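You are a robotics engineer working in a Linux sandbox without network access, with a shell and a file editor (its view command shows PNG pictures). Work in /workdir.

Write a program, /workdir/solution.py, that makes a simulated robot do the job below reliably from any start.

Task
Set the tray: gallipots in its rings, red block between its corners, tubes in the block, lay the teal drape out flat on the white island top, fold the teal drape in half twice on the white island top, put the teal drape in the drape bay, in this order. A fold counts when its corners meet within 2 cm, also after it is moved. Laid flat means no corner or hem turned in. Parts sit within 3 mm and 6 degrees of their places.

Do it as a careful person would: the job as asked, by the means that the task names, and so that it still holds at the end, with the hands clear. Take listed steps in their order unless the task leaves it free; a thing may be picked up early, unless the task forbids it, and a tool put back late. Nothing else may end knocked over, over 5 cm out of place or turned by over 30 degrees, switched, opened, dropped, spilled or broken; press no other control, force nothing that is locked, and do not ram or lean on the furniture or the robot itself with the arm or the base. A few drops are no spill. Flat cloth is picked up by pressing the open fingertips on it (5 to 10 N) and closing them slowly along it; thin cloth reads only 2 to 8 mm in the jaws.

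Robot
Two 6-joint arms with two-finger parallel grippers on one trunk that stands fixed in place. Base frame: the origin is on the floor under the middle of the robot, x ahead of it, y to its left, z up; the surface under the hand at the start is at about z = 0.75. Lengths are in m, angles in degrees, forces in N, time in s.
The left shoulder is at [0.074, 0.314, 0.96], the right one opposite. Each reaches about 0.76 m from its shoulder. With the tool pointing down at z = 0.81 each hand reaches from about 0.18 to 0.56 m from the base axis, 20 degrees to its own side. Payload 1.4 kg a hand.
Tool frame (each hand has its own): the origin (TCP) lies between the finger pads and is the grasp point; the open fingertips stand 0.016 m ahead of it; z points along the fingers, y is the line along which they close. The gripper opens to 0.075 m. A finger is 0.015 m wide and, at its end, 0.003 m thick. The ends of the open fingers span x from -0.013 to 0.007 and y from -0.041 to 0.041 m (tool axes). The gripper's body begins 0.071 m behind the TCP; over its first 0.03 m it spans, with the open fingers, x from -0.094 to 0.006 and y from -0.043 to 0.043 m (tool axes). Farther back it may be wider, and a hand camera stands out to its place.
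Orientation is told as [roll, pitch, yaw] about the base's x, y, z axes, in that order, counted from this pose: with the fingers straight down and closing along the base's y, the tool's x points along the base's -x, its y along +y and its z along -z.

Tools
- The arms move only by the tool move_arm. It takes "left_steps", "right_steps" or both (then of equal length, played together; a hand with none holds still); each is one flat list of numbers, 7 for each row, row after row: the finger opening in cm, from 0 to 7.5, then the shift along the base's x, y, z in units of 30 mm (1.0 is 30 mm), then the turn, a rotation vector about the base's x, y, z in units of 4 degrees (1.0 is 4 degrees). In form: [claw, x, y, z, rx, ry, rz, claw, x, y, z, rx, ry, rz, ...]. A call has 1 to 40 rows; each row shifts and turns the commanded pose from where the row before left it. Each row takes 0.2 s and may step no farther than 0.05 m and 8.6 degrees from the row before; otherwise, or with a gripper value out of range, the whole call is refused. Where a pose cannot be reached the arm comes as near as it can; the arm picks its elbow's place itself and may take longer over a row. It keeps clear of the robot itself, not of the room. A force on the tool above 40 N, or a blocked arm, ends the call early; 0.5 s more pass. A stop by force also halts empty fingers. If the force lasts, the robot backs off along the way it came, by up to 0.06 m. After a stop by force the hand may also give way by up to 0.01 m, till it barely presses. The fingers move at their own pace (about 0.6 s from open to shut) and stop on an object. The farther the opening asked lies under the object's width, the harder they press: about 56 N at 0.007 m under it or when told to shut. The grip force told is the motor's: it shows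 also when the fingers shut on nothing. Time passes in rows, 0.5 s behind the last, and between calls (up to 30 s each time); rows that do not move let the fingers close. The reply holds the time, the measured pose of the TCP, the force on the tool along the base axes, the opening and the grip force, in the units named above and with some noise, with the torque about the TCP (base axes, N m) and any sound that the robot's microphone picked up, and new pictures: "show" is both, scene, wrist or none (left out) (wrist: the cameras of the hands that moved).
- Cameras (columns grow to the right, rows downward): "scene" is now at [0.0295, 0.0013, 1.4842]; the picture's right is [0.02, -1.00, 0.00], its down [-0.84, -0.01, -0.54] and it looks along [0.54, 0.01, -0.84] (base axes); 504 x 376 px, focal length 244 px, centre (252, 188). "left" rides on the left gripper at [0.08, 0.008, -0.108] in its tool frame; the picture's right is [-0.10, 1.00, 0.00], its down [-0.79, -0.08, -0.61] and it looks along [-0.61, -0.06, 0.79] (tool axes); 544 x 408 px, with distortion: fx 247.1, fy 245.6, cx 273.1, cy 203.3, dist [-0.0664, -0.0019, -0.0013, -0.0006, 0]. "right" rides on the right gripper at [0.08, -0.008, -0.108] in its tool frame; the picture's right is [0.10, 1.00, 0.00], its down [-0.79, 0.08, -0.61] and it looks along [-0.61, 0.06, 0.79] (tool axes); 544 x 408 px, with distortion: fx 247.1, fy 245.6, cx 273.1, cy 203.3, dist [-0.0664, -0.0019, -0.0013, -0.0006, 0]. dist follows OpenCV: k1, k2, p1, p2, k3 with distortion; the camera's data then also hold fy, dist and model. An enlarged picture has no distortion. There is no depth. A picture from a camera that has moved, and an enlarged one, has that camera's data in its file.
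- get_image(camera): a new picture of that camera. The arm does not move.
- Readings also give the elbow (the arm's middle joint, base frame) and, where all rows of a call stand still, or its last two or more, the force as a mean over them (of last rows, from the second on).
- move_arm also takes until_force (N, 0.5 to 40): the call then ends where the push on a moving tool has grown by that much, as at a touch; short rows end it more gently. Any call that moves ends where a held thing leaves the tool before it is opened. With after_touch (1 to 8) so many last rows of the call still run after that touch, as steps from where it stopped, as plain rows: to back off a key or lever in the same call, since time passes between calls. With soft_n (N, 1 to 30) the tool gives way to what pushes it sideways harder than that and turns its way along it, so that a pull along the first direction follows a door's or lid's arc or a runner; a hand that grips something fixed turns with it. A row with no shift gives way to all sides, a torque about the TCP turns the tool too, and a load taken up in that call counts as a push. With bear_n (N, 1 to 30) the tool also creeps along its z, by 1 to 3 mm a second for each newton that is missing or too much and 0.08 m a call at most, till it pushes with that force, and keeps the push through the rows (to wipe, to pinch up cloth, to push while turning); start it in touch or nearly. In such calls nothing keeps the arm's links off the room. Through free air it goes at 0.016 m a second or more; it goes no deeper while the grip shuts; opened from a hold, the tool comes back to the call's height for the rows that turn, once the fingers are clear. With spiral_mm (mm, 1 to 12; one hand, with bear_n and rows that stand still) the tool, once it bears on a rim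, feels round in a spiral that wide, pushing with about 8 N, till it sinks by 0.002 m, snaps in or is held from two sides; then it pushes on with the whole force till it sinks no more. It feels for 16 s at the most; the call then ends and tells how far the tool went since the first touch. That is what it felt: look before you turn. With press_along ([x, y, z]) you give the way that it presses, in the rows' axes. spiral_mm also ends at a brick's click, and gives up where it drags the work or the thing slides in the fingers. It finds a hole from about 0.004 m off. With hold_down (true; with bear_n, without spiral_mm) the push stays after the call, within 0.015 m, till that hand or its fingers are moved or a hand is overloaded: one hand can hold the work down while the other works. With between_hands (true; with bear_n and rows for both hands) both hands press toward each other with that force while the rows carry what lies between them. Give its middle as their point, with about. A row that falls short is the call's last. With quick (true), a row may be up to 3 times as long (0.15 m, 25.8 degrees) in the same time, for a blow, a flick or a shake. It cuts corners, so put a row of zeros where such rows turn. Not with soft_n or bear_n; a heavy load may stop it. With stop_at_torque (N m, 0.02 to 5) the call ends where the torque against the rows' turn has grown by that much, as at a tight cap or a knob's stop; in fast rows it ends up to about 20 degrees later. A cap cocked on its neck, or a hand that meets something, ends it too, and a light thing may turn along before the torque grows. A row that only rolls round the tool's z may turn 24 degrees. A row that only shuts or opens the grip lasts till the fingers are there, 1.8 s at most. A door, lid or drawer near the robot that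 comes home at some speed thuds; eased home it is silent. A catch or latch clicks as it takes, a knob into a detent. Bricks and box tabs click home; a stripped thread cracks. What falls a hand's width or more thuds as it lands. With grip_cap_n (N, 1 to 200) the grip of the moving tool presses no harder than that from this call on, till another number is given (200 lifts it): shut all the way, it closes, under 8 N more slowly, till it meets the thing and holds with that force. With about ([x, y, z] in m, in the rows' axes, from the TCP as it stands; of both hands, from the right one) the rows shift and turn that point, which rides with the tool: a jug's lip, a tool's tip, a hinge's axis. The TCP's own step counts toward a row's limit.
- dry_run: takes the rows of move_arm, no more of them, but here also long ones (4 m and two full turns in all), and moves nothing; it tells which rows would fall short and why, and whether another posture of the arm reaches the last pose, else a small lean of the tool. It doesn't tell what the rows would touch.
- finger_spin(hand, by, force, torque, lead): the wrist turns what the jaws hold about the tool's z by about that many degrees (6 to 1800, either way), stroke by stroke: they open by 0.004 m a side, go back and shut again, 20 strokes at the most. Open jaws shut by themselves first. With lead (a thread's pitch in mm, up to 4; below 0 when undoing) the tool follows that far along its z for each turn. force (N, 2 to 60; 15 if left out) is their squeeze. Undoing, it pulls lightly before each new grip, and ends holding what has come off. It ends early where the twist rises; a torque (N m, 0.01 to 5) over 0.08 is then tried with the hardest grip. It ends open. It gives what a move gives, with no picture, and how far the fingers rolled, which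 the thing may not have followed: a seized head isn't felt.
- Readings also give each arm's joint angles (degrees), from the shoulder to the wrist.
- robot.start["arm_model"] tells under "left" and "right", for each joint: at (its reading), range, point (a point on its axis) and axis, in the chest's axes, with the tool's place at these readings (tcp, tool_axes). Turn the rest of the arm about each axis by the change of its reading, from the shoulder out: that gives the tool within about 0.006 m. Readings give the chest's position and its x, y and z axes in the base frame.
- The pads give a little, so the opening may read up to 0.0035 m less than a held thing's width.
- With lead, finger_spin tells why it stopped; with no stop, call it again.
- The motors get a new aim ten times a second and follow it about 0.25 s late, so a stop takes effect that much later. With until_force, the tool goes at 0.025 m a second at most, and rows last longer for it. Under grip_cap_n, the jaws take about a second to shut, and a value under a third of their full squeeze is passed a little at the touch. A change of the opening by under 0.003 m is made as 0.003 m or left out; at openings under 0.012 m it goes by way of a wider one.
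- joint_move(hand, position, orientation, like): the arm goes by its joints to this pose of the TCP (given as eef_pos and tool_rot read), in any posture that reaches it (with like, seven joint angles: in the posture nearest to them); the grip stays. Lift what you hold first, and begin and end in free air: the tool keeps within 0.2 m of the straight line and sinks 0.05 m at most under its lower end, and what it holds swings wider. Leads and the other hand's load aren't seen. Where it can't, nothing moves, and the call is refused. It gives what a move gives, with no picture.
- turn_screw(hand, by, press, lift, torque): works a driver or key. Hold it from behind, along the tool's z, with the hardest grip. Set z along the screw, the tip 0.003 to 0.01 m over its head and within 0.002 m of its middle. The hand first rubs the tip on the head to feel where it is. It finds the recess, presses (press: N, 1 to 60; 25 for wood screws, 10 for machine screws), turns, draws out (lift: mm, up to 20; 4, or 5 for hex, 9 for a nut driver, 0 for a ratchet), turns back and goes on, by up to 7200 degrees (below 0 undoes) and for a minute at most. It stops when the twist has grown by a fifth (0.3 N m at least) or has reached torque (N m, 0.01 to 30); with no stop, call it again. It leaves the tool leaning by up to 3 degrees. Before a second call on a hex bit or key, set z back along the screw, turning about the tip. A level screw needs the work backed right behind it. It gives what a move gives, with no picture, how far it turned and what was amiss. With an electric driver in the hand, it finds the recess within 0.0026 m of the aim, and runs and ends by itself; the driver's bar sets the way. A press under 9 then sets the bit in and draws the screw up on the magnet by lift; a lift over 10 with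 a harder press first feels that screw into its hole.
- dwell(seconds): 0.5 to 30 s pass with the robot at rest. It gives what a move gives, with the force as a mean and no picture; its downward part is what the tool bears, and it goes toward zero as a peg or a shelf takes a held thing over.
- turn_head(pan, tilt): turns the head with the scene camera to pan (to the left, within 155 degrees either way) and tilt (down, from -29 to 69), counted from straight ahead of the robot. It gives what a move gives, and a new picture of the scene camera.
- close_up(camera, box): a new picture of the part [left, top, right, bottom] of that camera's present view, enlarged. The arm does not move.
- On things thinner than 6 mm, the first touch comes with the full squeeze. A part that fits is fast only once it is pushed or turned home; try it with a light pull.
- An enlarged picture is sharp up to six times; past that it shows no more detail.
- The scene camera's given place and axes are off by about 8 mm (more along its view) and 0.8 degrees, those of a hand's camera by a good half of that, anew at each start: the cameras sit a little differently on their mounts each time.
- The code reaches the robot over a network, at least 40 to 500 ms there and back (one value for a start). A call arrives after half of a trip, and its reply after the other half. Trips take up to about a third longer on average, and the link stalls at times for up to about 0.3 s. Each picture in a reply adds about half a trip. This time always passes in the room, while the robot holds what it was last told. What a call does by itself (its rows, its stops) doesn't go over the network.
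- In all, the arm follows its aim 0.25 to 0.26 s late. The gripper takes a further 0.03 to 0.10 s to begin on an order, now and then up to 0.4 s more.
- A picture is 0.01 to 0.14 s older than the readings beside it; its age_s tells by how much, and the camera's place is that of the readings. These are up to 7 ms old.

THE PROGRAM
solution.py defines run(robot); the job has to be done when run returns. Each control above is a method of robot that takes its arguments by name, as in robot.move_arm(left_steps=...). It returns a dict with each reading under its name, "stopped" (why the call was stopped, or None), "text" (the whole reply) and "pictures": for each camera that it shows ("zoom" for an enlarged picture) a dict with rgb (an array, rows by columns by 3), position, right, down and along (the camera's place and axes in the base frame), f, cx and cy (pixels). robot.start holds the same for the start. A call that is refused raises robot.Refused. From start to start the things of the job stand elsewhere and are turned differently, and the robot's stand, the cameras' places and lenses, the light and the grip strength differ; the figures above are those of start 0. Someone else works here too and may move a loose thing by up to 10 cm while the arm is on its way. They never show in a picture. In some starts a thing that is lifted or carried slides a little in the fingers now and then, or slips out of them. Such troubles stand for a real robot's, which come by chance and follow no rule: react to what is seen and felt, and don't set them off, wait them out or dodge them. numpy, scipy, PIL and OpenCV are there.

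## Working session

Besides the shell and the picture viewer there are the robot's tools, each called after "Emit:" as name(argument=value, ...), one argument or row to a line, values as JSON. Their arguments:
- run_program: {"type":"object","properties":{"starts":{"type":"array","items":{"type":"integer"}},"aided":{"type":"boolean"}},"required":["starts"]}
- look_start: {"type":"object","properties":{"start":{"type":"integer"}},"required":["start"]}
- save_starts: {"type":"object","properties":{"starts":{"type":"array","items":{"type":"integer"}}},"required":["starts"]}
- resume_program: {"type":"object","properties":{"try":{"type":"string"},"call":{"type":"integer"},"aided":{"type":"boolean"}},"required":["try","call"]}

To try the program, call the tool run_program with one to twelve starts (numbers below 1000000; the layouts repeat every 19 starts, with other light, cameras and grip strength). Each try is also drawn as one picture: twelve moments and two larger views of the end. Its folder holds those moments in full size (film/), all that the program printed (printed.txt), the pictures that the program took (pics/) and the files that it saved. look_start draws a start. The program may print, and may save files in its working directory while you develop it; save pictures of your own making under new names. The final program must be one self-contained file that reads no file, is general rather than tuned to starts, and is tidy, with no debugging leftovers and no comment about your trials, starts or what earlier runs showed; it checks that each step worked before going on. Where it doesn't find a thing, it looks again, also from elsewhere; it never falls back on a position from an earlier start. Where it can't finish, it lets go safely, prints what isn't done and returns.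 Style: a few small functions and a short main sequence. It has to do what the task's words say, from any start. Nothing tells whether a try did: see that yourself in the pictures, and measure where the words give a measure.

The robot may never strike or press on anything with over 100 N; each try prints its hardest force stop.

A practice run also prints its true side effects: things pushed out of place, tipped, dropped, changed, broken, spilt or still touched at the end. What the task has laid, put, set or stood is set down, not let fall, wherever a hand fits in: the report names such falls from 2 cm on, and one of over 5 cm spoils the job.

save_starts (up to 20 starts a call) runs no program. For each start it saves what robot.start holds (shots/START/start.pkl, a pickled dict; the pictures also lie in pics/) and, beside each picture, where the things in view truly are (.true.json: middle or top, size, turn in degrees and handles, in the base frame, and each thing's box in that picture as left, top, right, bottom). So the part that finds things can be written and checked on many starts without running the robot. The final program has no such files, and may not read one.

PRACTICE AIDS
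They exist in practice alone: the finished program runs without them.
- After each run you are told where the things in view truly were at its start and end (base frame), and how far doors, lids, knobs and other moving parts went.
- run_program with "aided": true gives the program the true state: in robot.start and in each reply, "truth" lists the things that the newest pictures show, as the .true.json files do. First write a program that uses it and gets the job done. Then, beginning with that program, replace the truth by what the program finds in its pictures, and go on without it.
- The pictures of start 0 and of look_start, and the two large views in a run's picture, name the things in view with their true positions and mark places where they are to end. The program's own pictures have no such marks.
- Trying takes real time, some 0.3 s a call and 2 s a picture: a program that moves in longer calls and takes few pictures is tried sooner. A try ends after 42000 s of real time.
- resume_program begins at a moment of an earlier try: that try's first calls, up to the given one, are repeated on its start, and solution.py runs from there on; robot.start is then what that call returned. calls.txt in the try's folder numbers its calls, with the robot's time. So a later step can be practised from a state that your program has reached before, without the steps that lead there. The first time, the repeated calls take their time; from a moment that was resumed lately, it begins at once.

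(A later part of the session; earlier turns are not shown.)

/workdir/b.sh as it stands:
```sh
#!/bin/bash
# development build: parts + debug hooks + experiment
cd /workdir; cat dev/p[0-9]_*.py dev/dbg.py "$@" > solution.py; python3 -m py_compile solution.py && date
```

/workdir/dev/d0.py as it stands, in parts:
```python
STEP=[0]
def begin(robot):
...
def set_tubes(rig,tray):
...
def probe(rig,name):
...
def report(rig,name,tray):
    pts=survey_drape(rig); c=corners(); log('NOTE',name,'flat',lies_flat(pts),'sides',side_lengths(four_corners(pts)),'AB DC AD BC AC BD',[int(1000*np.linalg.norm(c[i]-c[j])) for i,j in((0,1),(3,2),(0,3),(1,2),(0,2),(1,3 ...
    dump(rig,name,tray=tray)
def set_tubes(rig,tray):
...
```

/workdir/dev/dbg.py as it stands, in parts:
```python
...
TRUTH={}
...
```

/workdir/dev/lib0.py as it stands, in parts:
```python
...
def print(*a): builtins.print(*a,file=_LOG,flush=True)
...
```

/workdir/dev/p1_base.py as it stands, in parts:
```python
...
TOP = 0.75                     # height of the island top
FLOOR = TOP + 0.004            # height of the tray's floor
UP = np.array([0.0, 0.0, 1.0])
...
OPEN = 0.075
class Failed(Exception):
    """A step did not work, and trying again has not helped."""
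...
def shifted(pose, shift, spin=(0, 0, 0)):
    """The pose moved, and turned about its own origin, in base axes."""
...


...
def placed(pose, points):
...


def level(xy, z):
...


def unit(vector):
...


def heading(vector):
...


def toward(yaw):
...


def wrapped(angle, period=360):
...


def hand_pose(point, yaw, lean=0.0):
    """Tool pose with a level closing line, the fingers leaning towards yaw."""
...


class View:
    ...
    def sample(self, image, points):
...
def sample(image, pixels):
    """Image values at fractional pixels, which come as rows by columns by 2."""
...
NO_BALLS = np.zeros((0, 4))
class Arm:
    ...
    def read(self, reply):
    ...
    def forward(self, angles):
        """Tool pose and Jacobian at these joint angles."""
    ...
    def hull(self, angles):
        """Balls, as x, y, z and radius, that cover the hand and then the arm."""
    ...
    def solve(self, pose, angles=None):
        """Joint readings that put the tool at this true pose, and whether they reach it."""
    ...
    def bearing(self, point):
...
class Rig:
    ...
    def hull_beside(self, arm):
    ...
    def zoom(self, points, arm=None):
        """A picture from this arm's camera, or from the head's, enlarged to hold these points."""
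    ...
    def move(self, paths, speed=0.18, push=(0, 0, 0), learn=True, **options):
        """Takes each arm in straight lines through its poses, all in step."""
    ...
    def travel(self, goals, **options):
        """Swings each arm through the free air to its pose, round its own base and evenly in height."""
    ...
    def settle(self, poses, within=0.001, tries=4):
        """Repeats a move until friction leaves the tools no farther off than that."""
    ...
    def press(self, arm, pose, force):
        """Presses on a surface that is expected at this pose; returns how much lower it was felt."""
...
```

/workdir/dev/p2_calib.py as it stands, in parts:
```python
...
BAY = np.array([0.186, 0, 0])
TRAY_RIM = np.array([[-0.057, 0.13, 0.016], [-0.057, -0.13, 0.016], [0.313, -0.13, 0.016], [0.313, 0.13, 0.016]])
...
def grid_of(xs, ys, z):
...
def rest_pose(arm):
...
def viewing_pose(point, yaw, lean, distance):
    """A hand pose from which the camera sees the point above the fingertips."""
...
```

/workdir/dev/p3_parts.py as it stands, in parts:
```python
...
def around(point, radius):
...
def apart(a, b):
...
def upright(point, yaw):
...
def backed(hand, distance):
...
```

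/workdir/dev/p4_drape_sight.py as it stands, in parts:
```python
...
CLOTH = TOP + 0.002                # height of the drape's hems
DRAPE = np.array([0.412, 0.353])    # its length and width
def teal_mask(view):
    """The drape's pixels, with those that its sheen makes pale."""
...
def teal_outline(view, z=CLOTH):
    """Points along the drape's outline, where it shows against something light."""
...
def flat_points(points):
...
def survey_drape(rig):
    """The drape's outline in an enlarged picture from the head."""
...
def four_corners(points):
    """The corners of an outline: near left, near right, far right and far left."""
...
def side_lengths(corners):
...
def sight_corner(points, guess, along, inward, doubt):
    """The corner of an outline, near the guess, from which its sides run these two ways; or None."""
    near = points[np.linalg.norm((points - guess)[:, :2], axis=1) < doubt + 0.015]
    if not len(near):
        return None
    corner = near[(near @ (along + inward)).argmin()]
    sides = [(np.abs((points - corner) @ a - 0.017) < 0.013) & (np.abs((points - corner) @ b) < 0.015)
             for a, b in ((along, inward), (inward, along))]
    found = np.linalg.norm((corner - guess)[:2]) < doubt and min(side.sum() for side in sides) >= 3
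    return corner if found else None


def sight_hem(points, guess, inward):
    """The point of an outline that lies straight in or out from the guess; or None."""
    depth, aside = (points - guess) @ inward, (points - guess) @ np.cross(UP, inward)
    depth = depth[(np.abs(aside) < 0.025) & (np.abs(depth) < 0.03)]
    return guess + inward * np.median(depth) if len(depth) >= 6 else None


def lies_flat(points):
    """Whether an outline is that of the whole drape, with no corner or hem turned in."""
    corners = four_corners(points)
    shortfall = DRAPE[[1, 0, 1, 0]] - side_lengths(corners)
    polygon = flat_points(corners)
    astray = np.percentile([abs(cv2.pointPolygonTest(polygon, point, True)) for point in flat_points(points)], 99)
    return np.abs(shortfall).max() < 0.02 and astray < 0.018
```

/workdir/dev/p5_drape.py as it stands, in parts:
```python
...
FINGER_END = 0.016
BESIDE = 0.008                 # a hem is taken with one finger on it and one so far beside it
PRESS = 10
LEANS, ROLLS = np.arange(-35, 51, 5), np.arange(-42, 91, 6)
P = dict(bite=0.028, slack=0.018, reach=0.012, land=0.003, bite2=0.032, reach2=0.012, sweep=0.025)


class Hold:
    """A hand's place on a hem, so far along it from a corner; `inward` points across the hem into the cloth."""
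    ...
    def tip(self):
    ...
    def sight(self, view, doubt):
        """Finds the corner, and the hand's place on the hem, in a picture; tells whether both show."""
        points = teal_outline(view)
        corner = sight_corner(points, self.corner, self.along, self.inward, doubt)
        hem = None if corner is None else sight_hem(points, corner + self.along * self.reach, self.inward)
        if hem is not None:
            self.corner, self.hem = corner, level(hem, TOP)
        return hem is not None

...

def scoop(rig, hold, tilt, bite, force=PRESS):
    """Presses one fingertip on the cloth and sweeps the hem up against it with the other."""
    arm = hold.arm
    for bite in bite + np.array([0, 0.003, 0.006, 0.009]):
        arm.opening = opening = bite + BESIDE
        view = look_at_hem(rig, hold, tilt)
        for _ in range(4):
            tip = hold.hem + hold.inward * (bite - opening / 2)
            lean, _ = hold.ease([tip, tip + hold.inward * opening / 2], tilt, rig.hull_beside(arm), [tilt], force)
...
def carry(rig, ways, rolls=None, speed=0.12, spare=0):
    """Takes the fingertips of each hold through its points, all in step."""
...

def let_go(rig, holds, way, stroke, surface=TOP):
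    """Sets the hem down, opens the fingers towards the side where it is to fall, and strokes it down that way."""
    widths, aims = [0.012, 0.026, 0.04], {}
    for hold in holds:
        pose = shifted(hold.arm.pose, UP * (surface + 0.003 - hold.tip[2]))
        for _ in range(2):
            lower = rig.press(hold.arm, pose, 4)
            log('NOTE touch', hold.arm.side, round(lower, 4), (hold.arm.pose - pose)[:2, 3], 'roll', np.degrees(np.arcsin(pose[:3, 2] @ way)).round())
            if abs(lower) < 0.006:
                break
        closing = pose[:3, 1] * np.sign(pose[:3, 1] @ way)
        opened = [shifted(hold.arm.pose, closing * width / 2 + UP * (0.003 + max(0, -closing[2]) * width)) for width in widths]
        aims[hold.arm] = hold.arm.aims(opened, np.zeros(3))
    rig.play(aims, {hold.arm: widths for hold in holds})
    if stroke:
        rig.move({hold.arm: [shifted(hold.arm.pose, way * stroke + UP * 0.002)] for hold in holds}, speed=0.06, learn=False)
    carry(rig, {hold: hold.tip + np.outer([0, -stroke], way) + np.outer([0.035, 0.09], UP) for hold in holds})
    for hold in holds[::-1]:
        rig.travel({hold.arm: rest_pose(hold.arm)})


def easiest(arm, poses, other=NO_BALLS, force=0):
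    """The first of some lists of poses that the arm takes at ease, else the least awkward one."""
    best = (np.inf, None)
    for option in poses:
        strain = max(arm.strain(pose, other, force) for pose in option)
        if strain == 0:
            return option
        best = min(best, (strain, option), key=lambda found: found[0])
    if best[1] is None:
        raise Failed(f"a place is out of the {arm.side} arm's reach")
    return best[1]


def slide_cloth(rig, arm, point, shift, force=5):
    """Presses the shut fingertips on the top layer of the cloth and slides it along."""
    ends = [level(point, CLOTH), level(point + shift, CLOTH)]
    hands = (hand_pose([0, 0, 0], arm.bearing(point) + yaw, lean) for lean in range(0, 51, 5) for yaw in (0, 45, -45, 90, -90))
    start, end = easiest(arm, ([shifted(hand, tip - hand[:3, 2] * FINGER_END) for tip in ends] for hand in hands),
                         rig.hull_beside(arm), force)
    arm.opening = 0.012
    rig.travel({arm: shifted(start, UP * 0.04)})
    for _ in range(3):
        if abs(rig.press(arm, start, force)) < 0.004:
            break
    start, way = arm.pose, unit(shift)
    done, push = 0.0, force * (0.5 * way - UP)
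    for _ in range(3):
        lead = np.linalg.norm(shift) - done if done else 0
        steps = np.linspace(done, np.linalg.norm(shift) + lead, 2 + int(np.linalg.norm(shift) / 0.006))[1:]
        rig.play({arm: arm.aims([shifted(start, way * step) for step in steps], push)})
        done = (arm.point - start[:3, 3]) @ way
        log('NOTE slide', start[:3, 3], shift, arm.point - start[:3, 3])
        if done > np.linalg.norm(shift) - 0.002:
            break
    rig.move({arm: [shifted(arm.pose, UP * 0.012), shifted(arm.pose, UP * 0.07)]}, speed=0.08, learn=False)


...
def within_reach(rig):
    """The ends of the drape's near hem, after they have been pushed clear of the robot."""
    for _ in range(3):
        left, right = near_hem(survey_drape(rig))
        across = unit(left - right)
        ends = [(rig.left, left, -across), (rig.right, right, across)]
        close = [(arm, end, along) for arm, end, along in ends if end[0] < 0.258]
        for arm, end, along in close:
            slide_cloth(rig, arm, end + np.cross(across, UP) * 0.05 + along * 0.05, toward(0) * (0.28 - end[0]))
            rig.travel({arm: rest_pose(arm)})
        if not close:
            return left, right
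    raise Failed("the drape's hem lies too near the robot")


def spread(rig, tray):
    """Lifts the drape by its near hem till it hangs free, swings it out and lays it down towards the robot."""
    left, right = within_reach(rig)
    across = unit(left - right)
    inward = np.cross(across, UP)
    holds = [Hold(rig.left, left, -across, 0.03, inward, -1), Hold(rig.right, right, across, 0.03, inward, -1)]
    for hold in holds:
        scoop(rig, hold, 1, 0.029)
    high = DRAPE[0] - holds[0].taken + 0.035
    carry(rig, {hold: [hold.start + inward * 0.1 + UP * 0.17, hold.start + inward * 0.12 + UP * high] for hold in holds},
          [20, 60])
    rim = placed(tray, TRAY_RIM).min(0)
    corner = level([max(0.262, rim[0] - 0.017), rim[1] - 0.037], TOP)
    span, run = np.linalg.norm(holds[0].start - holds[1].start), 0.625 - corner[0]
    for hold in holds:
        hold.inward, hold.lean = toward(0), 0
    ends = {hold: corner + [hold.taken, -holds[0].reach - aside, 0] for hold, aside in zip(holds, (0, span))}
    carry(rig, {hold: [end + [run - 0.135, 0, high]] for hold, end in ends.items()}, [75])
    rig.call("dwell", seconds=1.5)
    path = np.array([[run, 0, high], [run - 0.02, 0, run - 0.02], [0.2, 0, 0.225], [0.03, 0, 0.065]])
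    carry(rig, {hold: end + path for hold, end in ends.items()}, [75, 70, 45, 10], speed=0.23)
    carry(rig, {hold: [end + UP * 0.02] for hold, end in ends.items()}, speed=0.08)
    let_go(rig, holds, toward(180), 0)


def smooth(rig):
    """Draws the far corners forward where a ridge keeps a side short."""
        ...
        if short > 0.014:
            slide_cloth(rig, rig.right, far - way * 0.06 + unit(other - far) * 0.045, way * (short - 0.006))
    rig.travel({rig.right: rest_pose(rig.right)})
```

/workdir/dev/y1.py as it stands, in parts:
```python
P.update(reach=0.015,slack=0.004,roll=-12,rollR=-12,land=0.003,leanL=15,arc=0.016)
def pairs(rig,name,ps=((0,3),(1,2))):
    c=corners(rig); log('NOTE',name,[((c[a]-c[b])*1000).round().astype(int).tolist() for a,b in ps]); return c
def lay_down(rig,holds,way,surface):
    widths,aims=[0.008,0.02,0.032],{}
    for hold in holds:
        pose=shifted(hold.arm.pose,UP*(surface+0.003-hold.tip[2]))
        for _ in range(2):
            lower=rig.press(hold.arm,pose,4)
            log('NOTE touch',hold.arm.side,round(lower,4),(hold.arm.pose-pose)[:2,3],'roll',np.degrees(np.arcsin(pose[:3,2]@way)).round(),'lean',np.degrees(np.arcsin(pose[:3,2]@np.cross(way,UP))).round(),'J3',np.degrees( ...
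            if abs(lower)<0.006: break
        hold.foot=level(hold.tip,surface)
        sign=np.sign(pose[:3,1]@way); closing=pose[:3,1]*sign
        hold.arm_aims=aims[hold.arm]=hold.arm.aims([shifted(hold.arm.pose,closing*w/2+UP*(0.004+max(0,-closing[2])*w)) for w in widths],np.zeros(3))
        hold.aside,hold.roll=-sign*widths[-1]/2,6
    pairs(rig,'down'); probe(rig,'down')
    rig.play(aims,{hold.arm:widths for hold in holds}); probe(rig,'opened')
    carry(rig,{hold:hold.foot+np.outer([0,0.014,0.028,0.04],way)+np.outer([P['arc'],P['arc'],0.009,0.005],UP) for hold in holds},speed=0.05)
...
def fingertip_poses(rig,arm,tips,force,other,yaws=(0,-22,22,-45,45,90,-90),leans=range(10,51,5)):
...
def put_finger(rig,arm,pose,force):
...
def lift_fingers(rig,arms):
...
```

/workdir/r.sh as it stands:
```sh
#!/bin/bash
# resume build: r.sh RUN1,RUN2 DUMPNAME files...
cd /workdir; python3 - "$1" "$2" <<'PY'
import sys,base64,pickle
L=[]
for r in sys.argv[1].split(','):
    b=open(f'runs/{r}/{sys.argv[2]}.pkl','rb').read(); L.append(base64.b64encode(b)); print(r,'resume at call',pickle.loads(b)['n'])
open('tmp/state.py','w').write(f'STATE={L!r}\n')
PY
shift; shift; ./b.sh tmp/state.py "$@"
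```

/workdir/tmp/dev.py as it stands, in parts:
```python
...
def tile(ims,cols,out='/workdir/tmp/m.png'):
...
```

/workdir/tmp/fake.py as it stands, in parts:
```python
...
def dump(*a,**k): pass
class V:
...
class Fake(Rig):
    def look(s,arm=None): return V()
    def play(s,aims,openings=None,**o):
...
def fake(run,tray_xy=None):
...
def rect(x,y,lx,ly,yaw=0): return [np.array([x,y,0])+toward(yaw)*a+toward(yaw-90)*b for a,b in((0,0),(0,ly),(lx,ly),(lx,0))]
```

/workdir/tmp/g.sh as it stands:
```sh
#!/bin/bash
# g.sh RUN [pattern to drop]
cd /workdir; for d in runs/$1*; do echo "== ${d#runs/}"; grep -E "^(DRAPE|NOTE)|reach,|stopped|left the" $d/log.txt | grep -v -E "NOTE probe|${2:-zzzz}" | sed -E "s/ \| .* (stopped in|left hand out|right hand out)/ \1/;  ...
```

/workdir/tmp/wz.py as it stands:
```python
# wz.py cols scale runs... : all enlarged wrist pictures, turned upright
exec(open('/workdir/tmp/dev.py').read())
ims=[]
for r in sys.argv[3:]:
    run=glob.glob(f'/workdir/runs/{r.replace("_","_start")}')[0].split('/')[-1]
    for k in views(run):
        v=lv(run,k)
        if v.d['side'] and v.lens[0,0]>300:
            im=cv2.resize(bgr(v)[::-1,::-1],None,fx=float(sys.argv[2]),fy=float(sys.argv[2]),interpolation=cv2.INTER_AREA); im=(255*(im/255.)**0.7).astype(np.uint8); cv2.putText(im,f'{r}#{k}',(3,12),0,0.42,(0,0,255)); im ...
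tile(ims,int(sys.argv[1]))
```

View /workdir/tmp/m.png

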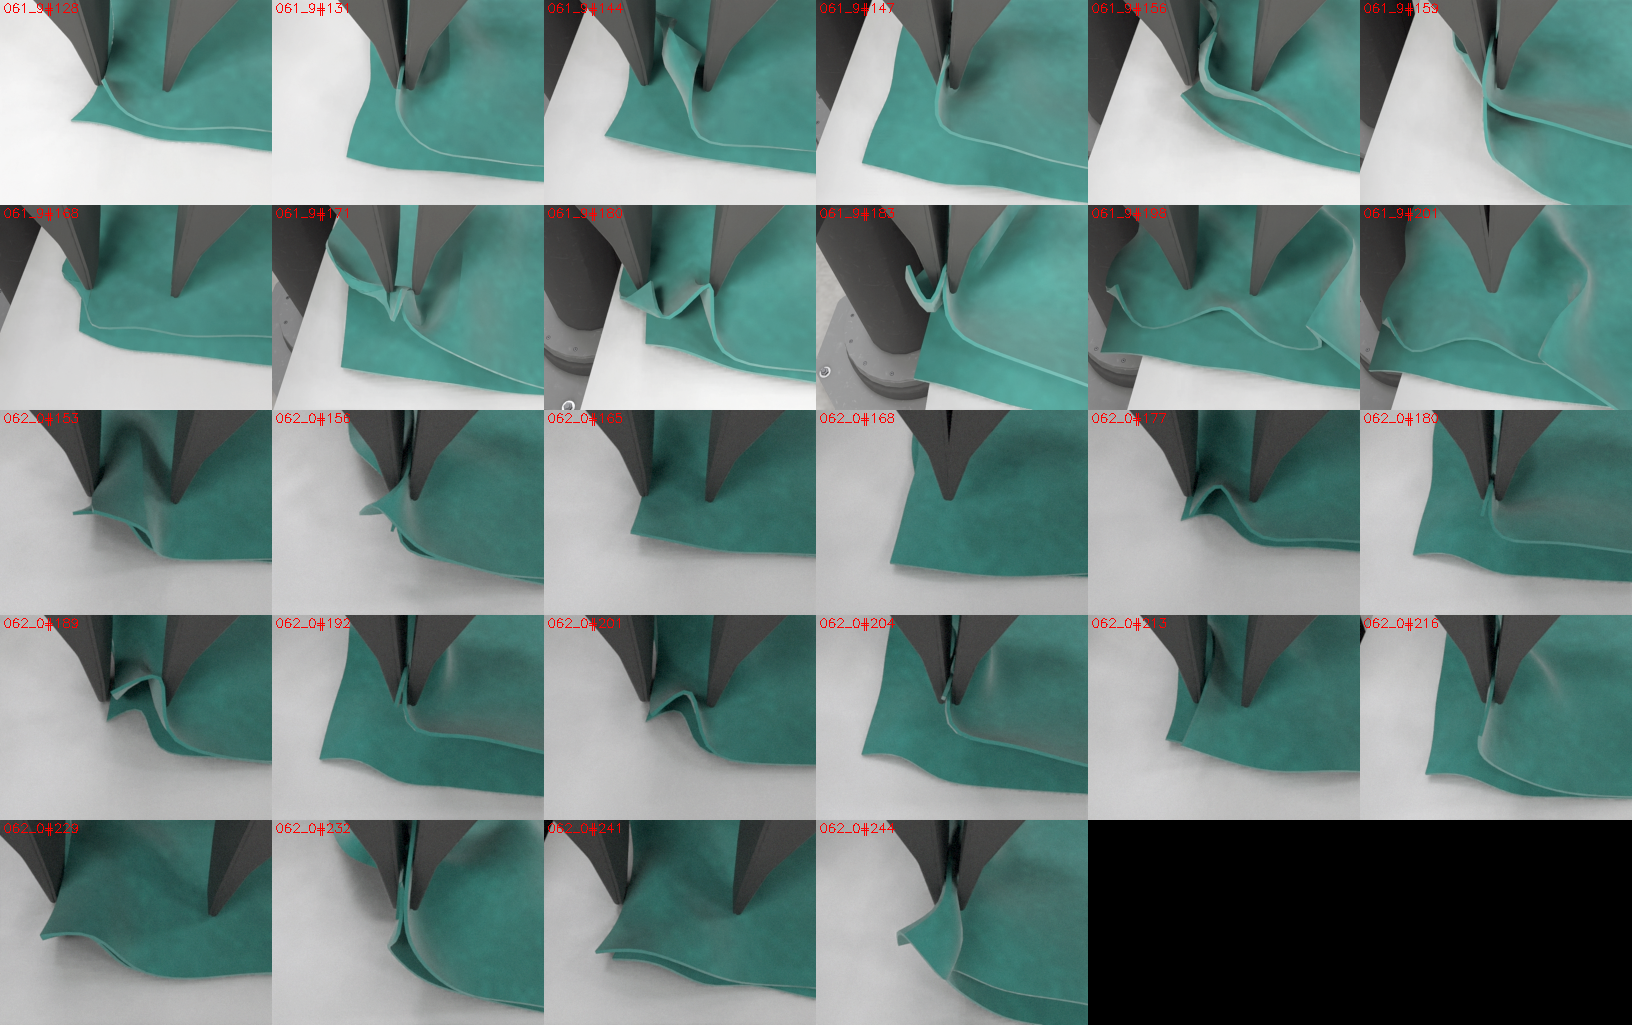

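```bash
cd /workdir; cat > dev/e27.py <<'E'
def corner_shot(rig,p):
    arm=rig.right
    pose,=easiest(arm,([viewing_pose(p,90+dy,lean,0.19)] for lean in (20,10,0) for dy in (0,-20,-40,-60)),rig.hull_beside(arm))
    rig.travel({arm:pose}); rig.zoom(around(p,0.06),arm)
def iron(rig,four):
    c=four_corners(survey_drape(rig)); L,R=rig.arms
    corner_shot(rig,c[2]+[-0.025,0.01,0])
    pin=c[0]+(c[2]-c[0])*0.14
    put_finger(rig,L,fingertip_poses(rig,L,[pin],10,rig.hull_beside(L),leans=(30,35,25,20,15,10,5,0))[0],10)
    for end,length,force in ((c[2],0.07,2),(c[2],0.05,4),(c[2],0.09,4)):
        way=unit(end-pin)
        a,b=fingertip_poses(rig,R,[end-way*length,end+way*0.012],force,rig.hull_beside(R),yaws=(-45,-22,0,22,45),leans=range(0,40,5))
        put_finger(rig,R,a,force)
        rig.move({R:[b]},speed=0.04,push=force*(0.5*way-UP))
        rig.move({R:[shifted(R.pose,UP*0.06)]},speed=0.08,learn=False)
        corner_shot(rig,c[2]+[-0.025,0.01,0]); pairs(rig,'ironed',four)
    lift_fingers(rig,rig.arms[::-1])
@guarded
def run(robot):
    rig,tray=begin(robot); set_tubes(rig,tray); four=((0,3),(1,3),(2,3))
    pairs(rig,'packet',four); iron(rig,four); report(rig,'ironed',tray); pairs(rig,'end',four)
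E
./r.sh 057_start9,058_start0 fold2 dev/d0.py dev/y1.py dev/e27.py
```

```text
057_start9 resume at call 175
058_start0 resume at call 202
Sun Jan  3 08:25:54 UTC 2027
```

Emit:
resume_program(
  try="057_start9",
  call=175,
  aided=true,
)

```text
start 9: the program ran to its end; ended at 382 s after 39 calls; force stops 0; side effects: none; picture: runs/063_start9/film.png
truly, at the start (base frame, m): steel gallipot middle [0.295, 0.306, 0.765], turned -78.0 degrees; steel gallipot middle [0.361, 0.283, 0.765], turned -91.0 degrees; red tube block middle [0.435, 0.279, 0.764], turned -99.0 degrees; flushing tube middle [0.529, 0.255, 0.794], turned -75.0 degrees; flushing tube middle [0.571, 0.266, 0.794], turned -75.0 degrees; teal drape middle [0.462, -0.344, 0.756], its own corners [[0.314, -0.248, 0.751], [0.423, -0.584, 0.751], [0.583, -0.43, 0.751], [0.482, -0.108, 0.751]], 48% lying open; white island top top [0.475, -0.265, 0.75], turned -90.0 degrees; drape bay top [0.486, 0.08, 0.754], turned -90.0 degrees; transfer tray middle [0.428, 0.08, 0.76], turned -90.0 degrees; island labels drawer middle [0.36, 0.015, 0.617], slid to 0.0 (shut 0.0, open 0.361); white tube stand middle [0.55, 0.261, 0.763], turned -75.0 degrees
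truly, at the end (base frame, m): steel gallipot middle [0.295, 0.306, 0.765], turned -78.0 degrees; steel gallipot middle [0.361, 0.283, 0.765], turned -91.0 degrees; red tube block middle [0.435, 0.279, 0.764], turned -99.0 degrees; flushing tube middle [0.529, 0.255, 0.794], turned -75.0 degrees; flushing tube middle [0.571, 0.266, 0.794], turned -75.0 degrees; teal drape middle [0.366, -0.223, 0.754], its own corners [[0.437, -0.326, 0.751], [0.442, -0.301, 0.754], [0.427, -0.342, 0.753], [0.441, -0.316, 0.751]], 27% lying open; white island top top [0.475, -0.265, 0.75], turned -90.0 degrees; drape bay top [0.486, 0.08, 0.754], turned -90.0 degrees; island denuding drawer middle [0.36, -0.595, 0.617], slid to 0.0 (shut 0.0, open 0.361)
truly, parts that move: island labels drawer slides from 0 (shut) to 361 (open) mm: 0 at the start, 0 to 0 on the way, 0 at the end; island denuding drawer slides from 0 (shut) to 361 (open) mm: 0 at the start, 0 to 0 on the way, 0 at the end; island fourth cable flap turns from 0 (shut) to 95 (open) degrees: -0 at the start, -0 to -0 on the way, -0 at the end
```

Emit:
resume_program(
  try="058_start0",
  call=202,
  aided=true,
)

```text
start 0: the program ran to its end; ended at 431 s after 39 calls; force stops 0; side effects: none; picture: runs/064_start0/film.png
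truly, at the start (base frame, m): steel gallipot middle [0.287, 0.375, 0.765], turned -32.0 degrees; steel gallipot middle [0.36, 0.375, 0.765], turned -90.0 degrees; red tube block middle [0.425, 0.362, 0.764], turned -100.0 degrees; flushing tube middle [0.519, 0.37, 0.794], turned -107.0 degrees; flushing tube middle [0.561, 0.357, 0.794], turned -107.0 degrees; teal drape middle [0.434, -0.245, 0.756], its own corners [[0.354, -0.088, 0.751], [0.28, -0.433, 0.751], [0.496, -0.38, 0.751], [0.569, -0.05, 0.751]], 48% lying open; white island top top [0.475, -0.165, 0.75], turned -90.0 degrees; drape bay top [0.486, 0.18, 0.754], turned -90.0 degrees; transfer tray middle [0.428, 0.18, 0.76], turned -90.0 degrees; island labels drawer middle [0.36, 0.115, 0.617], slid to 0.0 (shut 0.0, open 0.361); white tube stand middle [0.54, 0.363, 0.763], turned -107.0 degrees
truly, at the end (base frame, m): steel gallipot middle [0.287, 0.375, 0.765], turned -32.0 degrees; steel gallipot middle [0.36, 0.375, 0.765], turned -90.0 degrees; red tube block middle [0.425, 0.362, 0.764], turned -100.0 degrees; flushing tube middle [0.519, 0.37, 0.794], turned -107.0 degrees; flushing tube middle [0.561, 0.357, 0.794], turned -107.0 degrees; teal drape middle [0.377, -0.153, 0.755], its own corners [[0.451, -0.249, 0.751], [0.461, -0.27, 0.751], [0.436, -0.291, 0.753], [0.451, -0.234, 0.751]], 28% lying open; white island top top [0.475, -0.165, 0.75], turned -90.0 degrees; drape bay top [0.486, 0.18, 0.754], turned -90.0 degrees; island denuding drawer middle [0.36, -0.495, 0.617], slid to 0.0 (shut 0.0, open 0.361); yellow carry incubator lid middle [0.329, -0.905, 0.913], turned to -0.0 degrees (shut 0.0, open 95.0); yellow carry incubator middle [0.34, -0.905, 0.838], turned 90.0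 degrees; white tube stand middle [0.54, 0.363, 0.763], turned -107.0 degrees
truly, parts that move: island labels drawer slides from 0 (shut) to 361 (open) mm: 0 at the start, 0 to 0 on the way, 0 at the end; island denuding drawer slides from 0 (shut) to 361 (open) mm: 0 at the start, 0 to 0 on the way, 0 at the end; yellow carry incubator lid turns from 0 (shut) to 95 (open) degrees: -0 at the start, -0 to -0 on the way, -0 at the end; island tissue drawer slides from 0 (shut) to 361 (open) mm: 0 at the start, 0 to 0 on the way, 0 at the end; island fourth cable flap turns from 0 (shut) to 95 (open) degrees: -0 at the start, -0 to -0 on the way, -0 at the end; island blocks drawer slides from 0 (shut) to 361 (open) mm: 0 at the start, 0 to 0 on the way, 0 at the end
```

```bash
cd /workdir && tmp/g.sh 063 DRAPE; tmp/g.sh 064 DRAPE; sed -i "s/if v.d\['side'\] and v.lens\[0,0\]>300:/if v.lens[0,0]>300 and (v.d['side'] or k==max(x for x in views(run) if lv(run,x).lens[0,0]>300)):/; s/bgr(v)\[::-1,::-1\]/(bgr(v)[::-1,::-1] if v.d['side'] else bgr(v))/" tmp/wz.py; python3 tmp/wz.py 5 0.6 063_9 064_0
```

```text
== 063_start9
packet -3 -8 3 8 12 1 -13 20 15 
ironed -2 -9 0 3 12 4 -9 -29 7 
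ironed -4 -10 0 1 14 4 -12 -26 6 
ironed -4 -10 0 1 15 3 -14 -26 3 
ironed flat False sides .2109 .1623 .1892 .1947 AB DC AD BC AC BD 25 29 10 43 18 15 
end -4 -10 0 1 15 3 -14 -26 2 
== 064_start0
packet -1 -12 0 -2 -7 2 -28 3 9 
ironed 0 -16 0 11 -32 0 -5 -43 10 
ironed 0 -16 0 11 -35 0 -9 -47 7 
ironed 0 -16 0 10 -37 0 -15 -57 1 
ironed flat False sides .207 .1656 .208 .1833 AB DC AD BC AC BD 23 58 14 32 44 37 
end 0 -15 0 10 -36 0 -15 -57 2 
```

View /workdir/tmp/m.png

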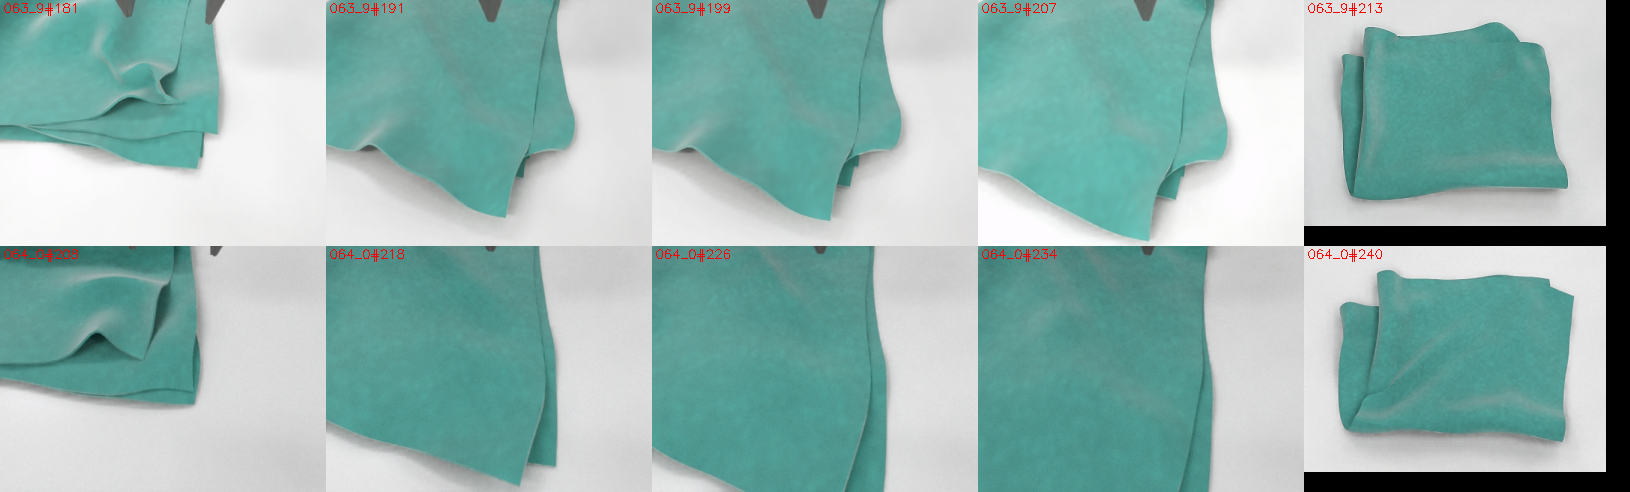

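```bash
cd /workdir; cp dev/p5_drape.py tmp/p5_old.py; python3 - <<'E'
s=open('dev/p4_drape_sight.py').read()
a=s.index('    corner = near[(near @'); b=s.index('def sight_hem')
s=s[:a]+'''    tip = corner = near[(near @ (along + inward)).argmin()]
    for way, across in ((along, inward), (inward, along)):
        run, aside = (points - tip) @ way, (points - tip) @ across
        aside = aside[(np.abs(run - 0.02) < 0.011) & (np.abs(aside) < 0.6 * run)]
        if len(aside) < 3:
            return None
        corner = corner + across * np.median(aside)
    return corner if apart(corner, guess) < doubt else None


'''+s[b:]
a=s.index('def lies_flat')
s=s[:a]+'''def has_size(points, sides, play):
    """Whether an outline is a rectangle with these sides, ahead and across, so that nothing is turned in or out."""
    corners = four_corners(points)
    polygon = flat_points(corners)
    astray = np.percentile([abs(cv2.pointPolygonTest(polygon, point, True)) for point in flat_points(points)], 99)
    log('NOTE size', ((side_lengths(corners) - np.tile(sides[::-1], 2)) * 1000).round(), round(astray * 1000))
    return max(*np.abs(side_lengths(corners) - np.tile(sides[::-1], 2)), astray) < play
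'''
open('dev/p4_drape_sight.py','w').write(s)

s=open('dev/p5_drape.py').read()
s=s.replace("PRESS = 10\n","").replace("def scoop(rig, hold, tilt, bite, force=PRESS):","def scoop(rig, hold, tilt, bite, force):")
s=s.replace("P = dict(bite=0.028, slack=0.018, reach=0.012, land=0.003, bite2=0.032, reach2=0.012, sweep=0.025)\n","")
s=s.replace("scoop(rig, hold, 1, 0.029)","scoop(rig, hold, 1, 0.029, 10)")
a=s.index('def let_go'); b=s.index('def easiest')
s=s[:a]+'''def set_down(rig, holds, way, widths, surface):
    """Sets the hem down, and opens the fingers towards the side where it is to fall."""
    aims = {}
    for hold in holds:
        pose = shifted(hold.arm.pose, UP * (surface + 0.003 - hold.tip[2]))
        for _ in range(2):
            lower = rig.press(hold.arm, pose, 4)
            log('NOTE touch', hold.arm.side, round(lower, 4), (hold.arm.pose - pose)[:2, 3], 'roll', np.degrees(np.arcsin(pose[:3, 2] @ way)).round(), 'lean', np.degrees(np.arcsin(pose[:3, 2] @ np.cross(way, UP))).round())
            if abs(lower) < 0.006:
                break
        hold.foot, closing = level(hold.tip, surface), pose[:3, 1] * np.sign(pose[:3, 1] @ way)
        opened = [shifted(hold.arm.pose, closing * width / 2 + UP * (0.004 + max(0, -closing[2]) * width))
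                  for width in widths]
        aims[hold.arm] = hold.arm.aims(opened, np.zeros(3))
    probe(rig, 'down')
    rig.play(aims, {hold.arm: widths for hold in holds})


def let_go(rig, holds, surface=TOP):
    """Leaves a hem lying the way that it was picked up."""
    set_down(rig, holds, -holds[0].inward, [0.012, 0.026, 0.04], surface)
    carry(rig, {hold: hold.tip + np.outer([0.035, 0.09], UP) for hold in holds})
    rest(rig, [hold.arm for hold in holds])


def tip_over(rig, holds):
    """Leaves a hem that has been carried over: the rear fingers tip it forward."""
    way = holds[0].inward
    set_down(rig, holds, way, [0.008, 0.02, 0.032], CLOTH)
    for hold in holds:
        hold.aside, hold.roll = -np.sign(hold.arm.pose[:3, 1] @ way) * hold.arm.opening / 2, 6
    arc = np.outer([0, 0.014, 0.028, 0.04], way) + np.outer([0.016, 0.016, 0.009, 0.005], UP)
    carry(rig, {hold: hold.foot + arc for hold in holds}, speed=0.05)
    carry(rig, {hold: [hold.foot + (way + UP) * 0.04, hold.foot + UP * 0.1] for hold in holds})
    rest(rig, rig.arms)


def rest(rig, arms):
    for arm in arms[::-1]:
        rig.travel({arm: rest_pose(arm)})


# ---------------------------------------------------------------- sliding the drape under the fingertips

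'''+s[b:]
a=s.index('def slide_cloth'); b=s.index('    start, way = arm.pose, unit(shift)')
s=s[:a]+'''def fingertip_poses(arm, tips, other, least_lean=0):
    """Poses, all turned alike, that take the fingertips through these points on the cloth."""
    hands = (hand_pose([0, 0, 0], arm.bearing(tips[len(tips) // 2]) + yaw, lean)
             for lean in range(least_lean, 51, 5) for yaw in (0, -22, 22, -45, 45, 90, -90))
    return easiest(arm, ([shifted(hand, level(tip, CLOTH) - hand[:3, 2] * FINGER_END) for tip in tips]
                         for hand in hands), other, 5)


def touch_cloth(rig, arm, pose, force, opening=0.012):
    arm.opening = opening
    rig.travel({arm: backed(pose, 0.045)})
    for _ in range(3):
        if abs(rig.press(arm, pose, force)) < 0.004:
            break


def lift_fingers(rig, arms):
    rig.move({arm: [shifted(arm.pose, UP * 0.012), backed(arm.pose, 0.08)] for arm in arms}, speed=0.08, learn=False)


def slide_cloth(rig, arm, point, shift, force=5):
    """Presses the fingertips on the cloth and slides it along."""
    touch_cloth(rig, arm, fingertip_poses(arm, [point, point + shift], rig.hull_beside(arm))[0], force)
'''+s[b:]
s=s.replace("    rig.move({arm: [shifted(arm.pose, UP * 0.012), shifted(arm.pose, UP * 0.07)]}, speed=0.08, learn=False)\n","    lift_fingers(rig, [arm])\n")
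s=s.replace("    let_go(rig, holds, toward(180), 0)\n","    let_go(rig, holds)\n")
s=s.replace("            rig.travel({arm: rest_pose(arm)})\n        if not close","            rest(rig, [arm])\n        if not close").replace("    rig.travel({rig.right: rest_pose(rig.right)})\n","    rest(rig, [rig.right])\n")
s+='''

def near_corners(rig):
    """The drape's near corners, the way from left to right, and the way to its far end."""
    left, right, far_right, far_left = four_corners(survey_drape(rig))
    way = unit(far_left + far_right - left - right)
    return left, right, np.cross(way, UP), way


def landing_places(holds, free, shares):
    """Where the fingertips go for the held corners to meet the free ones, without stretching the hem."""
    ends = [level(free[hold] + hold.along * hold.reach - hold.inward * (hold.taken + 0.003), TOP) for hold in holds]
    excess = max(0, apart(*ends) - apart(holds[0].start, holds[1].start) + 0.004)
    log('NOTE closer', round(excess, 4))
    return {hold: end + hold.along * excess * share for hold, end, share in zip(holds, ends, shares)}


def fold(rig, holds, length, far, shares):
    """Lifts a held hem till the opposite one is drawn in to `far`, and lays its corners on that one's."""
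    way, near = holds[0].inward, np.mean([hold.corner[0] for hold in holds])
    ahead, half, high = 0.225 - near, length / 2 - 0.03, length + 0.28 - far
    rise = np.outer([0, ahead, ahead, ahead + 0.02], way) + np.outer([0.06, half, high, half], UP)
    carry(rig, {hold: hold.start + hold.along * 0.002 + rise for hold in holds})
    free, seen = {hold: hold.corner + way * (far + 0.02 - near) for hold in holds}, set()
    for hold in holds:
        hold.roll = -12
    for stages in ([], [(0.5, 0.68), (0.27, 0.44)], [(0.1, 0.24)]):
        if stages:
            carry(rig, {hold: end + half * np.array(stages) @ [-way, UP]
                        for hold, end in landing_places(holds, free, shares).items()}, speed=0.1)
        for hold in holds[::-1]:
            corner = sight_corner(teal_outline(rig.look(hold.arm)), free[hold], hold.along, -way, 0.06)
            note_free(hold, corner, free)
            if corner is not None:
                for other in set(holds) - seen - {hold}:
                    free[other] = free[other] + corner - free[hold]
                free[hold] = corner
                seen.add(hold)
    ends = landing_places(holds, free, shares)
    carry(rig, {hold: [end + UP * 0.02] for hold, end in ends.items()}, speed=0.08)
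    rig.settle({hold.arm: shifted(hold.arm.pose, end + UP * 0.018 - hold.tip) for hold, end in ends.items()}, 0.0015, 2)
    tip_over(rig, holds)


def fold_once(rig, tray):
    left, right, across, way = near_corners(rig)
    holds = [Hold(rig.left, left, across, 0.015, way, -1, lean=15), Hold(rig.right, right, -across, 0.015, way, -1)]
    for hold in holds[::-1]:
        scoop(rig, hold, 1, 0.028, 10)
    holds[0].lean = max(holds[0].lean, 15)
    fold(rig, holds, DRAPE[0], tray[0, 3] + 0.125, (0.55, 0.35))


def took_both_layers(rig, hold):
    """Lifts the corner a little, and tells whether bare table shows where it lay."""
    carry(rig, {hold: [hold.start + UP * 0.05 + hold.inward * 0.025]}, [12], speed=0.06)
    view = rig.look(hold.arm)
    spots = hold.corner + grid_of([0.006, 0.012, 0.018], [0.006, 0.012, 0.018], 0) @ [hold.inward, hold.along, UP]
    log('NOTE layers', view.sample(teal_mask(view).astype(np.float32), spots).mean(), view.n); corners()
    return view.sample(teal_mask(view).astype(np.float32), spots).mean() < 0.4


def fold_again(rig, tray):
    for bite in (0.034, 0.042, 0.05, 0.042, 0.05):
        left, right, across, way = near_corners(rig)
        corner = Hold(rig.right, right, -across, 0.022, way, 1)
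        scoop(rig, corner, 5.5, bite, 20)
        if took_both_layers(rig, corner):
            break
        carry(rig, {corner: [corner.start + UP * 0.02]}, speed=0.06)
        let_go(rig, [corner], CLOTH)
    else:
        raise Failed("the drape's lower layer could not be picked up")
    corner.lean = 25
    carry(rig, {corner: [corner.start + UP * 0.015]}, speed=0.06)
    crease = Hold(rig.left, left, across, 0.012, way, -1, lean=20)
    scoop(rig, crease, 5.5, 0.03, 14)
    corner.lean, crease.lean = 5, 25
    fold(rig, [crease, corner], DRAPE[1], max(0.425, tray[0, 3] + 0.1), (1, 0))


def iron(rig):
    """Pins the packet at its crease and strokes the top layer out over the corners."""
    left, right, corner, _ = four_corners(survey_drape(rig))
    way, across = unit(corner - right), unit(left - right)
    pin = right + way * 0.025 + across * 0.055
    touch_cloth(rig, rig.left, fingertip_poses(rig.left, [pin], NO_BALLS, 35)[0], 10)
    slide_cloth(rig, rig.right, corner - way * 0.045 + across * 0.022, way * 0.05, 2)
    lift_fingers(rig, [rig.left])
    rest(rig, rig.arms)


def right_rim(tray):
    return placed(tray, TRAY_RIM)[:, 1].min()


def turn_strip(rig, tray):
    """Slides the folded drape round under both hands, so that its crease faces the tray."""
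    corners, rim = four_corners(survey_drape(rig)), right_rim(tray)
    knots = np.array([[*corners.mean(0)[:2], heading([1, -1, -1, 1] @ corners) - 90],
                      [0.422, rim - 0.232, -30], [0.45, rim - 0.21, -60], [0.462, rim - 0.165, -93]])
    path = np.vstack([knots[0], *(np.linspace(a, b, 4)[1:] for a, b in zip(knots, knots[1:]))])
    poses, other = {}, NO_BALLS
    for arm, spot, lean in zip(rig.arms, ([-0.078, 0.03, 0], [0.06, -0.125, 0]), (30, 10)):
        tips = [placed(upright(level(place, CLOTH), place[2]), spot) for place in path]
        first, *poses[arm] = fingertip_poses(arm, tips, other, lean)
        other = arm.hull(arm.solve(poses[arm][-1])[0] + arm.offsets)
        touch_cloth(rig, arm, first, 4, 0)
    rig.move(poses, speed=0.08, push=-4 * UP)
    lift_fingers(rig, rig.arms)
    rest(rig, rig.arms)


def turn_packet(rig, tray):
    """Slides the packet round under the open fingers till its last crease lies beside the bay."""
    arm, rim, left_to_turn = rig.right, right_rim(tray), -90
    x = min(placed(tray, BAY)[0], 0.06 + np.sqrt(0.57 ** 2 - (0.365 - rim) ** 2))
    for _ in range(8):
        corners = four_corners(survey_drape(rig))
        middle, yaw = corners.mean(0), heading([-1, -1, 1, 1] @ corners + np.cross([1, -1, -1, 1] @ corners, UP))
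        left_to_turn += wrapped(-yaw - left_to_turn, 90)
        spin = np.clip(left_to_turn, -55, 55)
        goal = np.array([x, rim - (0.128 if spin == left_to_turn else 0.165), CLOTH])
        log('NOTE twist', middle, round(left_to_turn, 1), goal)
        if abs(left_to_turn) < 8 and apart(middle, goal) < 0.015:
            return
        path = [level(middle + (goal - middle) * part, CLOTH + 0.003 + FINGER_END) for part in (0, 0.3, 1)]
        poses = easiest(arm, ([hand_pose(point, yaw + spin * part) for point, part in zip(path, (-0.5, 0, 0.5))]
                              for yaw in (0, 20, -20, 40)), rig.hull_beside(arm), 10)
        touch_cloth(rig, arm, poses[0], 10, OPEN)
        rig.move({arm: poses[1:]}, speed=0.06, push=-10 * UP)
        lift_fingers(rig, [arm])
        rest(rig, [arm])
        left_to_turn -= 0.7 * spin
    raise Failed("the folded drape could not be brought beside its bay")


def stow(rig, tray):
    """Takes the packet by its crease and draws it over the rim into the bay."""
    near, _, _, far = corners = four_corners(survey_drape(rig))
    along, width = unit(far - near), side_lengths(corners)[[0, 2]].mean()
    hold = Hold(rig.left, (near + far) / 2, np.zeros(3), 0, np.cross(along, UP), 1, lean=20)
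    scoop(rig, hold, 6, 0.035, 12)
    probe(rig, 'held')
    end = placed(tray, BAY + [0, width / 2 - hold.taken + 0.012, 0])
    hold.inward = -tray[:3, 1]
    carry(rig, {hold: [hold.start + UP * 0.06, level([end[0], hold.start[1] + 0.04], TOP + 0.1)]}, [12, 30], speed=0.08)
    probe(rig, 'up')
    carry(rig, {hold: end + np.outer([0.1, 0.03, 0], hold.inward) + np.outer([0.09, 0.05, 0.02], UP)},
          [30, 18, 6], speed=0.08)
    let_go(rig, [hold], FLOOR + 0.002)
'''
s=s.replace('''        corner = sight_corner(points, self.corner, self.along, self.inward, doubt)
''','''        corner = sight_corner(points, self.corner, self.along, self.inward, doubt) if self.reach else self.corner
''')
open('dev/p5_drape.py','w').write(s)
d=open('dev/d0.py').read()
d=d.replace("'flat',lies_flat(pts),","")
d+='''
def pairs(rig,name,ps=((0,3),(1,2))):
    c=corners(rig); log('NOTE',name,[((c[a]-c[b])*1000).round().astype(int).tolist() for a,b in ps],'max',int(1000*max(np.linalg.norm(c[a]-c[b]) for a,b in (ps if len(ps)==2 else [(i,j) for i in range(4) for j in range(i)])))); return c
FOUR=((0,3),(1,3),(2,3))
def note_free(hold,corner,free):
    if not TRUTH: return
    c=np.array(TRUTH['teal drape'][0]['own_corners']); true=c[np.linalg.norm(c-free[hold],axis=1).argmin()]
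    log('NOTE free',hold.arm.side,None if corner is None else (((corner-free[hold])[:2]*1000).round(),((corner-true)[:2]*1000).round()))
def report(rig,name,tray,ps=((0,3),(1,2))):
    pts=survey_drape(rig); log('NOTE sides',(side_lengths(four_corners(pts))*1000).round()); pairs(None,name,ps); dump(rig,name,tray=tray,step=STEP[0]+1)
def cloth_chain(rig,tray,last=99):
    steps=[('flat',lambda:(spread(rig,tray),smooth(rig)),((0,1),(3,2))),('fold1',lambda:fold_once(rig,tray),((0,3),(1,2))),('turned',lambda:turn_strip(rig,tray),((0,3),(1,2))),
      ('fold2',lambda:fold_again(rig,tray),FOUR),('ironed',lambda:iron(rig),FOUR),('twisted',lambda:turn_packet(rig,tray),FOUR),('bay',lambda:stow(rig,tray),FOUR)]
    for k in range(STEP[0],min(last,len(steps))):
        STEP[0]=k; name,f,ps=steps[k]; f(); report(rig,name,tray,ps)
'''
open('dev/d0.py','w').write(d)
open('dev/e28.py','w').write('''@guarded
def run(robot):
    rig,tray=begin(robot); set_tubes(rig,tray); cloth_chain(rig,tray)
''')
E
cat > tmp/t6.py <<'E'
exec(open('/workdir/tmp/fake.py').read())
Fake.call=lambda s,*a,**k: None
Fake.zoom=lambda s,*a,**k: V()
def corners(rig=None): pass
def note_free(*a): pass
_sc=sight_corner
def sight_corner(p,g,a,i,d): return g if sys._getframe(1).f_code.co_name=='fold' else _sc(p,g,a,i,d)
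def took_both_layers(rig,hold):
    carry(rig,{hold:[hold.start+UP*0.05+hold.inward*0.025]},[12],speed=0.06); return True
def attempt(name,f,*a):
    t=time.time()
    try: f(*a); print('  ',name,'ok %.1fs'%(time.time()-t),end=' ')
    except Failed as e:
        import traceback; print('  ',name,'FAILED',e,[fr.name for fr in traceback.extract_tb(e.__traceback__)][1:])
def log(*a):
    if a[0]=='NOTE press' and len(sys.argv)>1: print('     ',a[0][5:],a[1],*a[3:])
for run,xy in (('036_start14',(.428,.08)),('036_start5',(.478,.13)),('036_start17',(.428,.23)),('036_start5',(.478,.23))):
    print('\n',run,xy); y0=xy[1]-.13
    for name,f,c in (('fold1',fold_once,rect(max(.262,xy[0]-.202),y0-.037,.41,.353)),('turn',turn_strip,rect(xy[0]-.175,y0-.037,.205,.353)),('fold2',fold_again,rect(.28,y0-.06,.353,.205)),
        ('iron',lambda r,t:iron(r),rect(.27+(xy[0]-.428)/2,y0-.055,.177,.205)),('twist',turn_packet,rect(.27,y0-.055,.177,.205)),
        ('stow',stow,rect(min(xy[0]+.058,0.06+np.sqrt(0.57**2-(0.365-y0)**2))-.103,y0-.04,.205,.177))):
        rig,tray=fake(run,xy); CL[0]=c; attempt(name,f,rig,tray)
E
python3 tmp/t6.py | uniq
```

```text
 036_start14 (0.428, 0.08)
   fold1 ok 1.4s    left J3 37 turn_strip<attempt
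   left J3 36 lift_fingers<turn_strip<attempt
   turn ok 1.8s    fold2 ok 1.3s    iron ok 0.9s    twist FAILED the folded drape could not be brought beside its bay ['turn_packet']
   stow ok 0.4s 
 036_start5 (0.478, 0.13)
   fold1 ok 1.3s    turn ok 0.5s    fold2 ok 1.3s    iron ok 0.9s    twist FAILED the folded drape could not be brought beside its bay ['turn_packet']
   left J3 36 scoop<stow<attempt
   stow ok 0.5s 
 036_start17 (0.428, 0.23)
   fold1 ok 1.2s    turn ok 0.6s    fold2 ok 1.3s    iron ok 0.7s    twist FAILED the folded drape could not be brought beside its bay ['turn_packet']
   stow ok 0.4s 
 036_start5 (0.478, 0.23)
   left J3 31 set_down<tip_over<fold<fold_once<attempt
   fold1 ok 1.1s    turn ok 0.6s    fold2 ok 1.3s    iron ok 0.9s    twist FAILED a place is out of the right arm's reach ['turn_packet', 'easiest']
   stow ok 0.3s 
```

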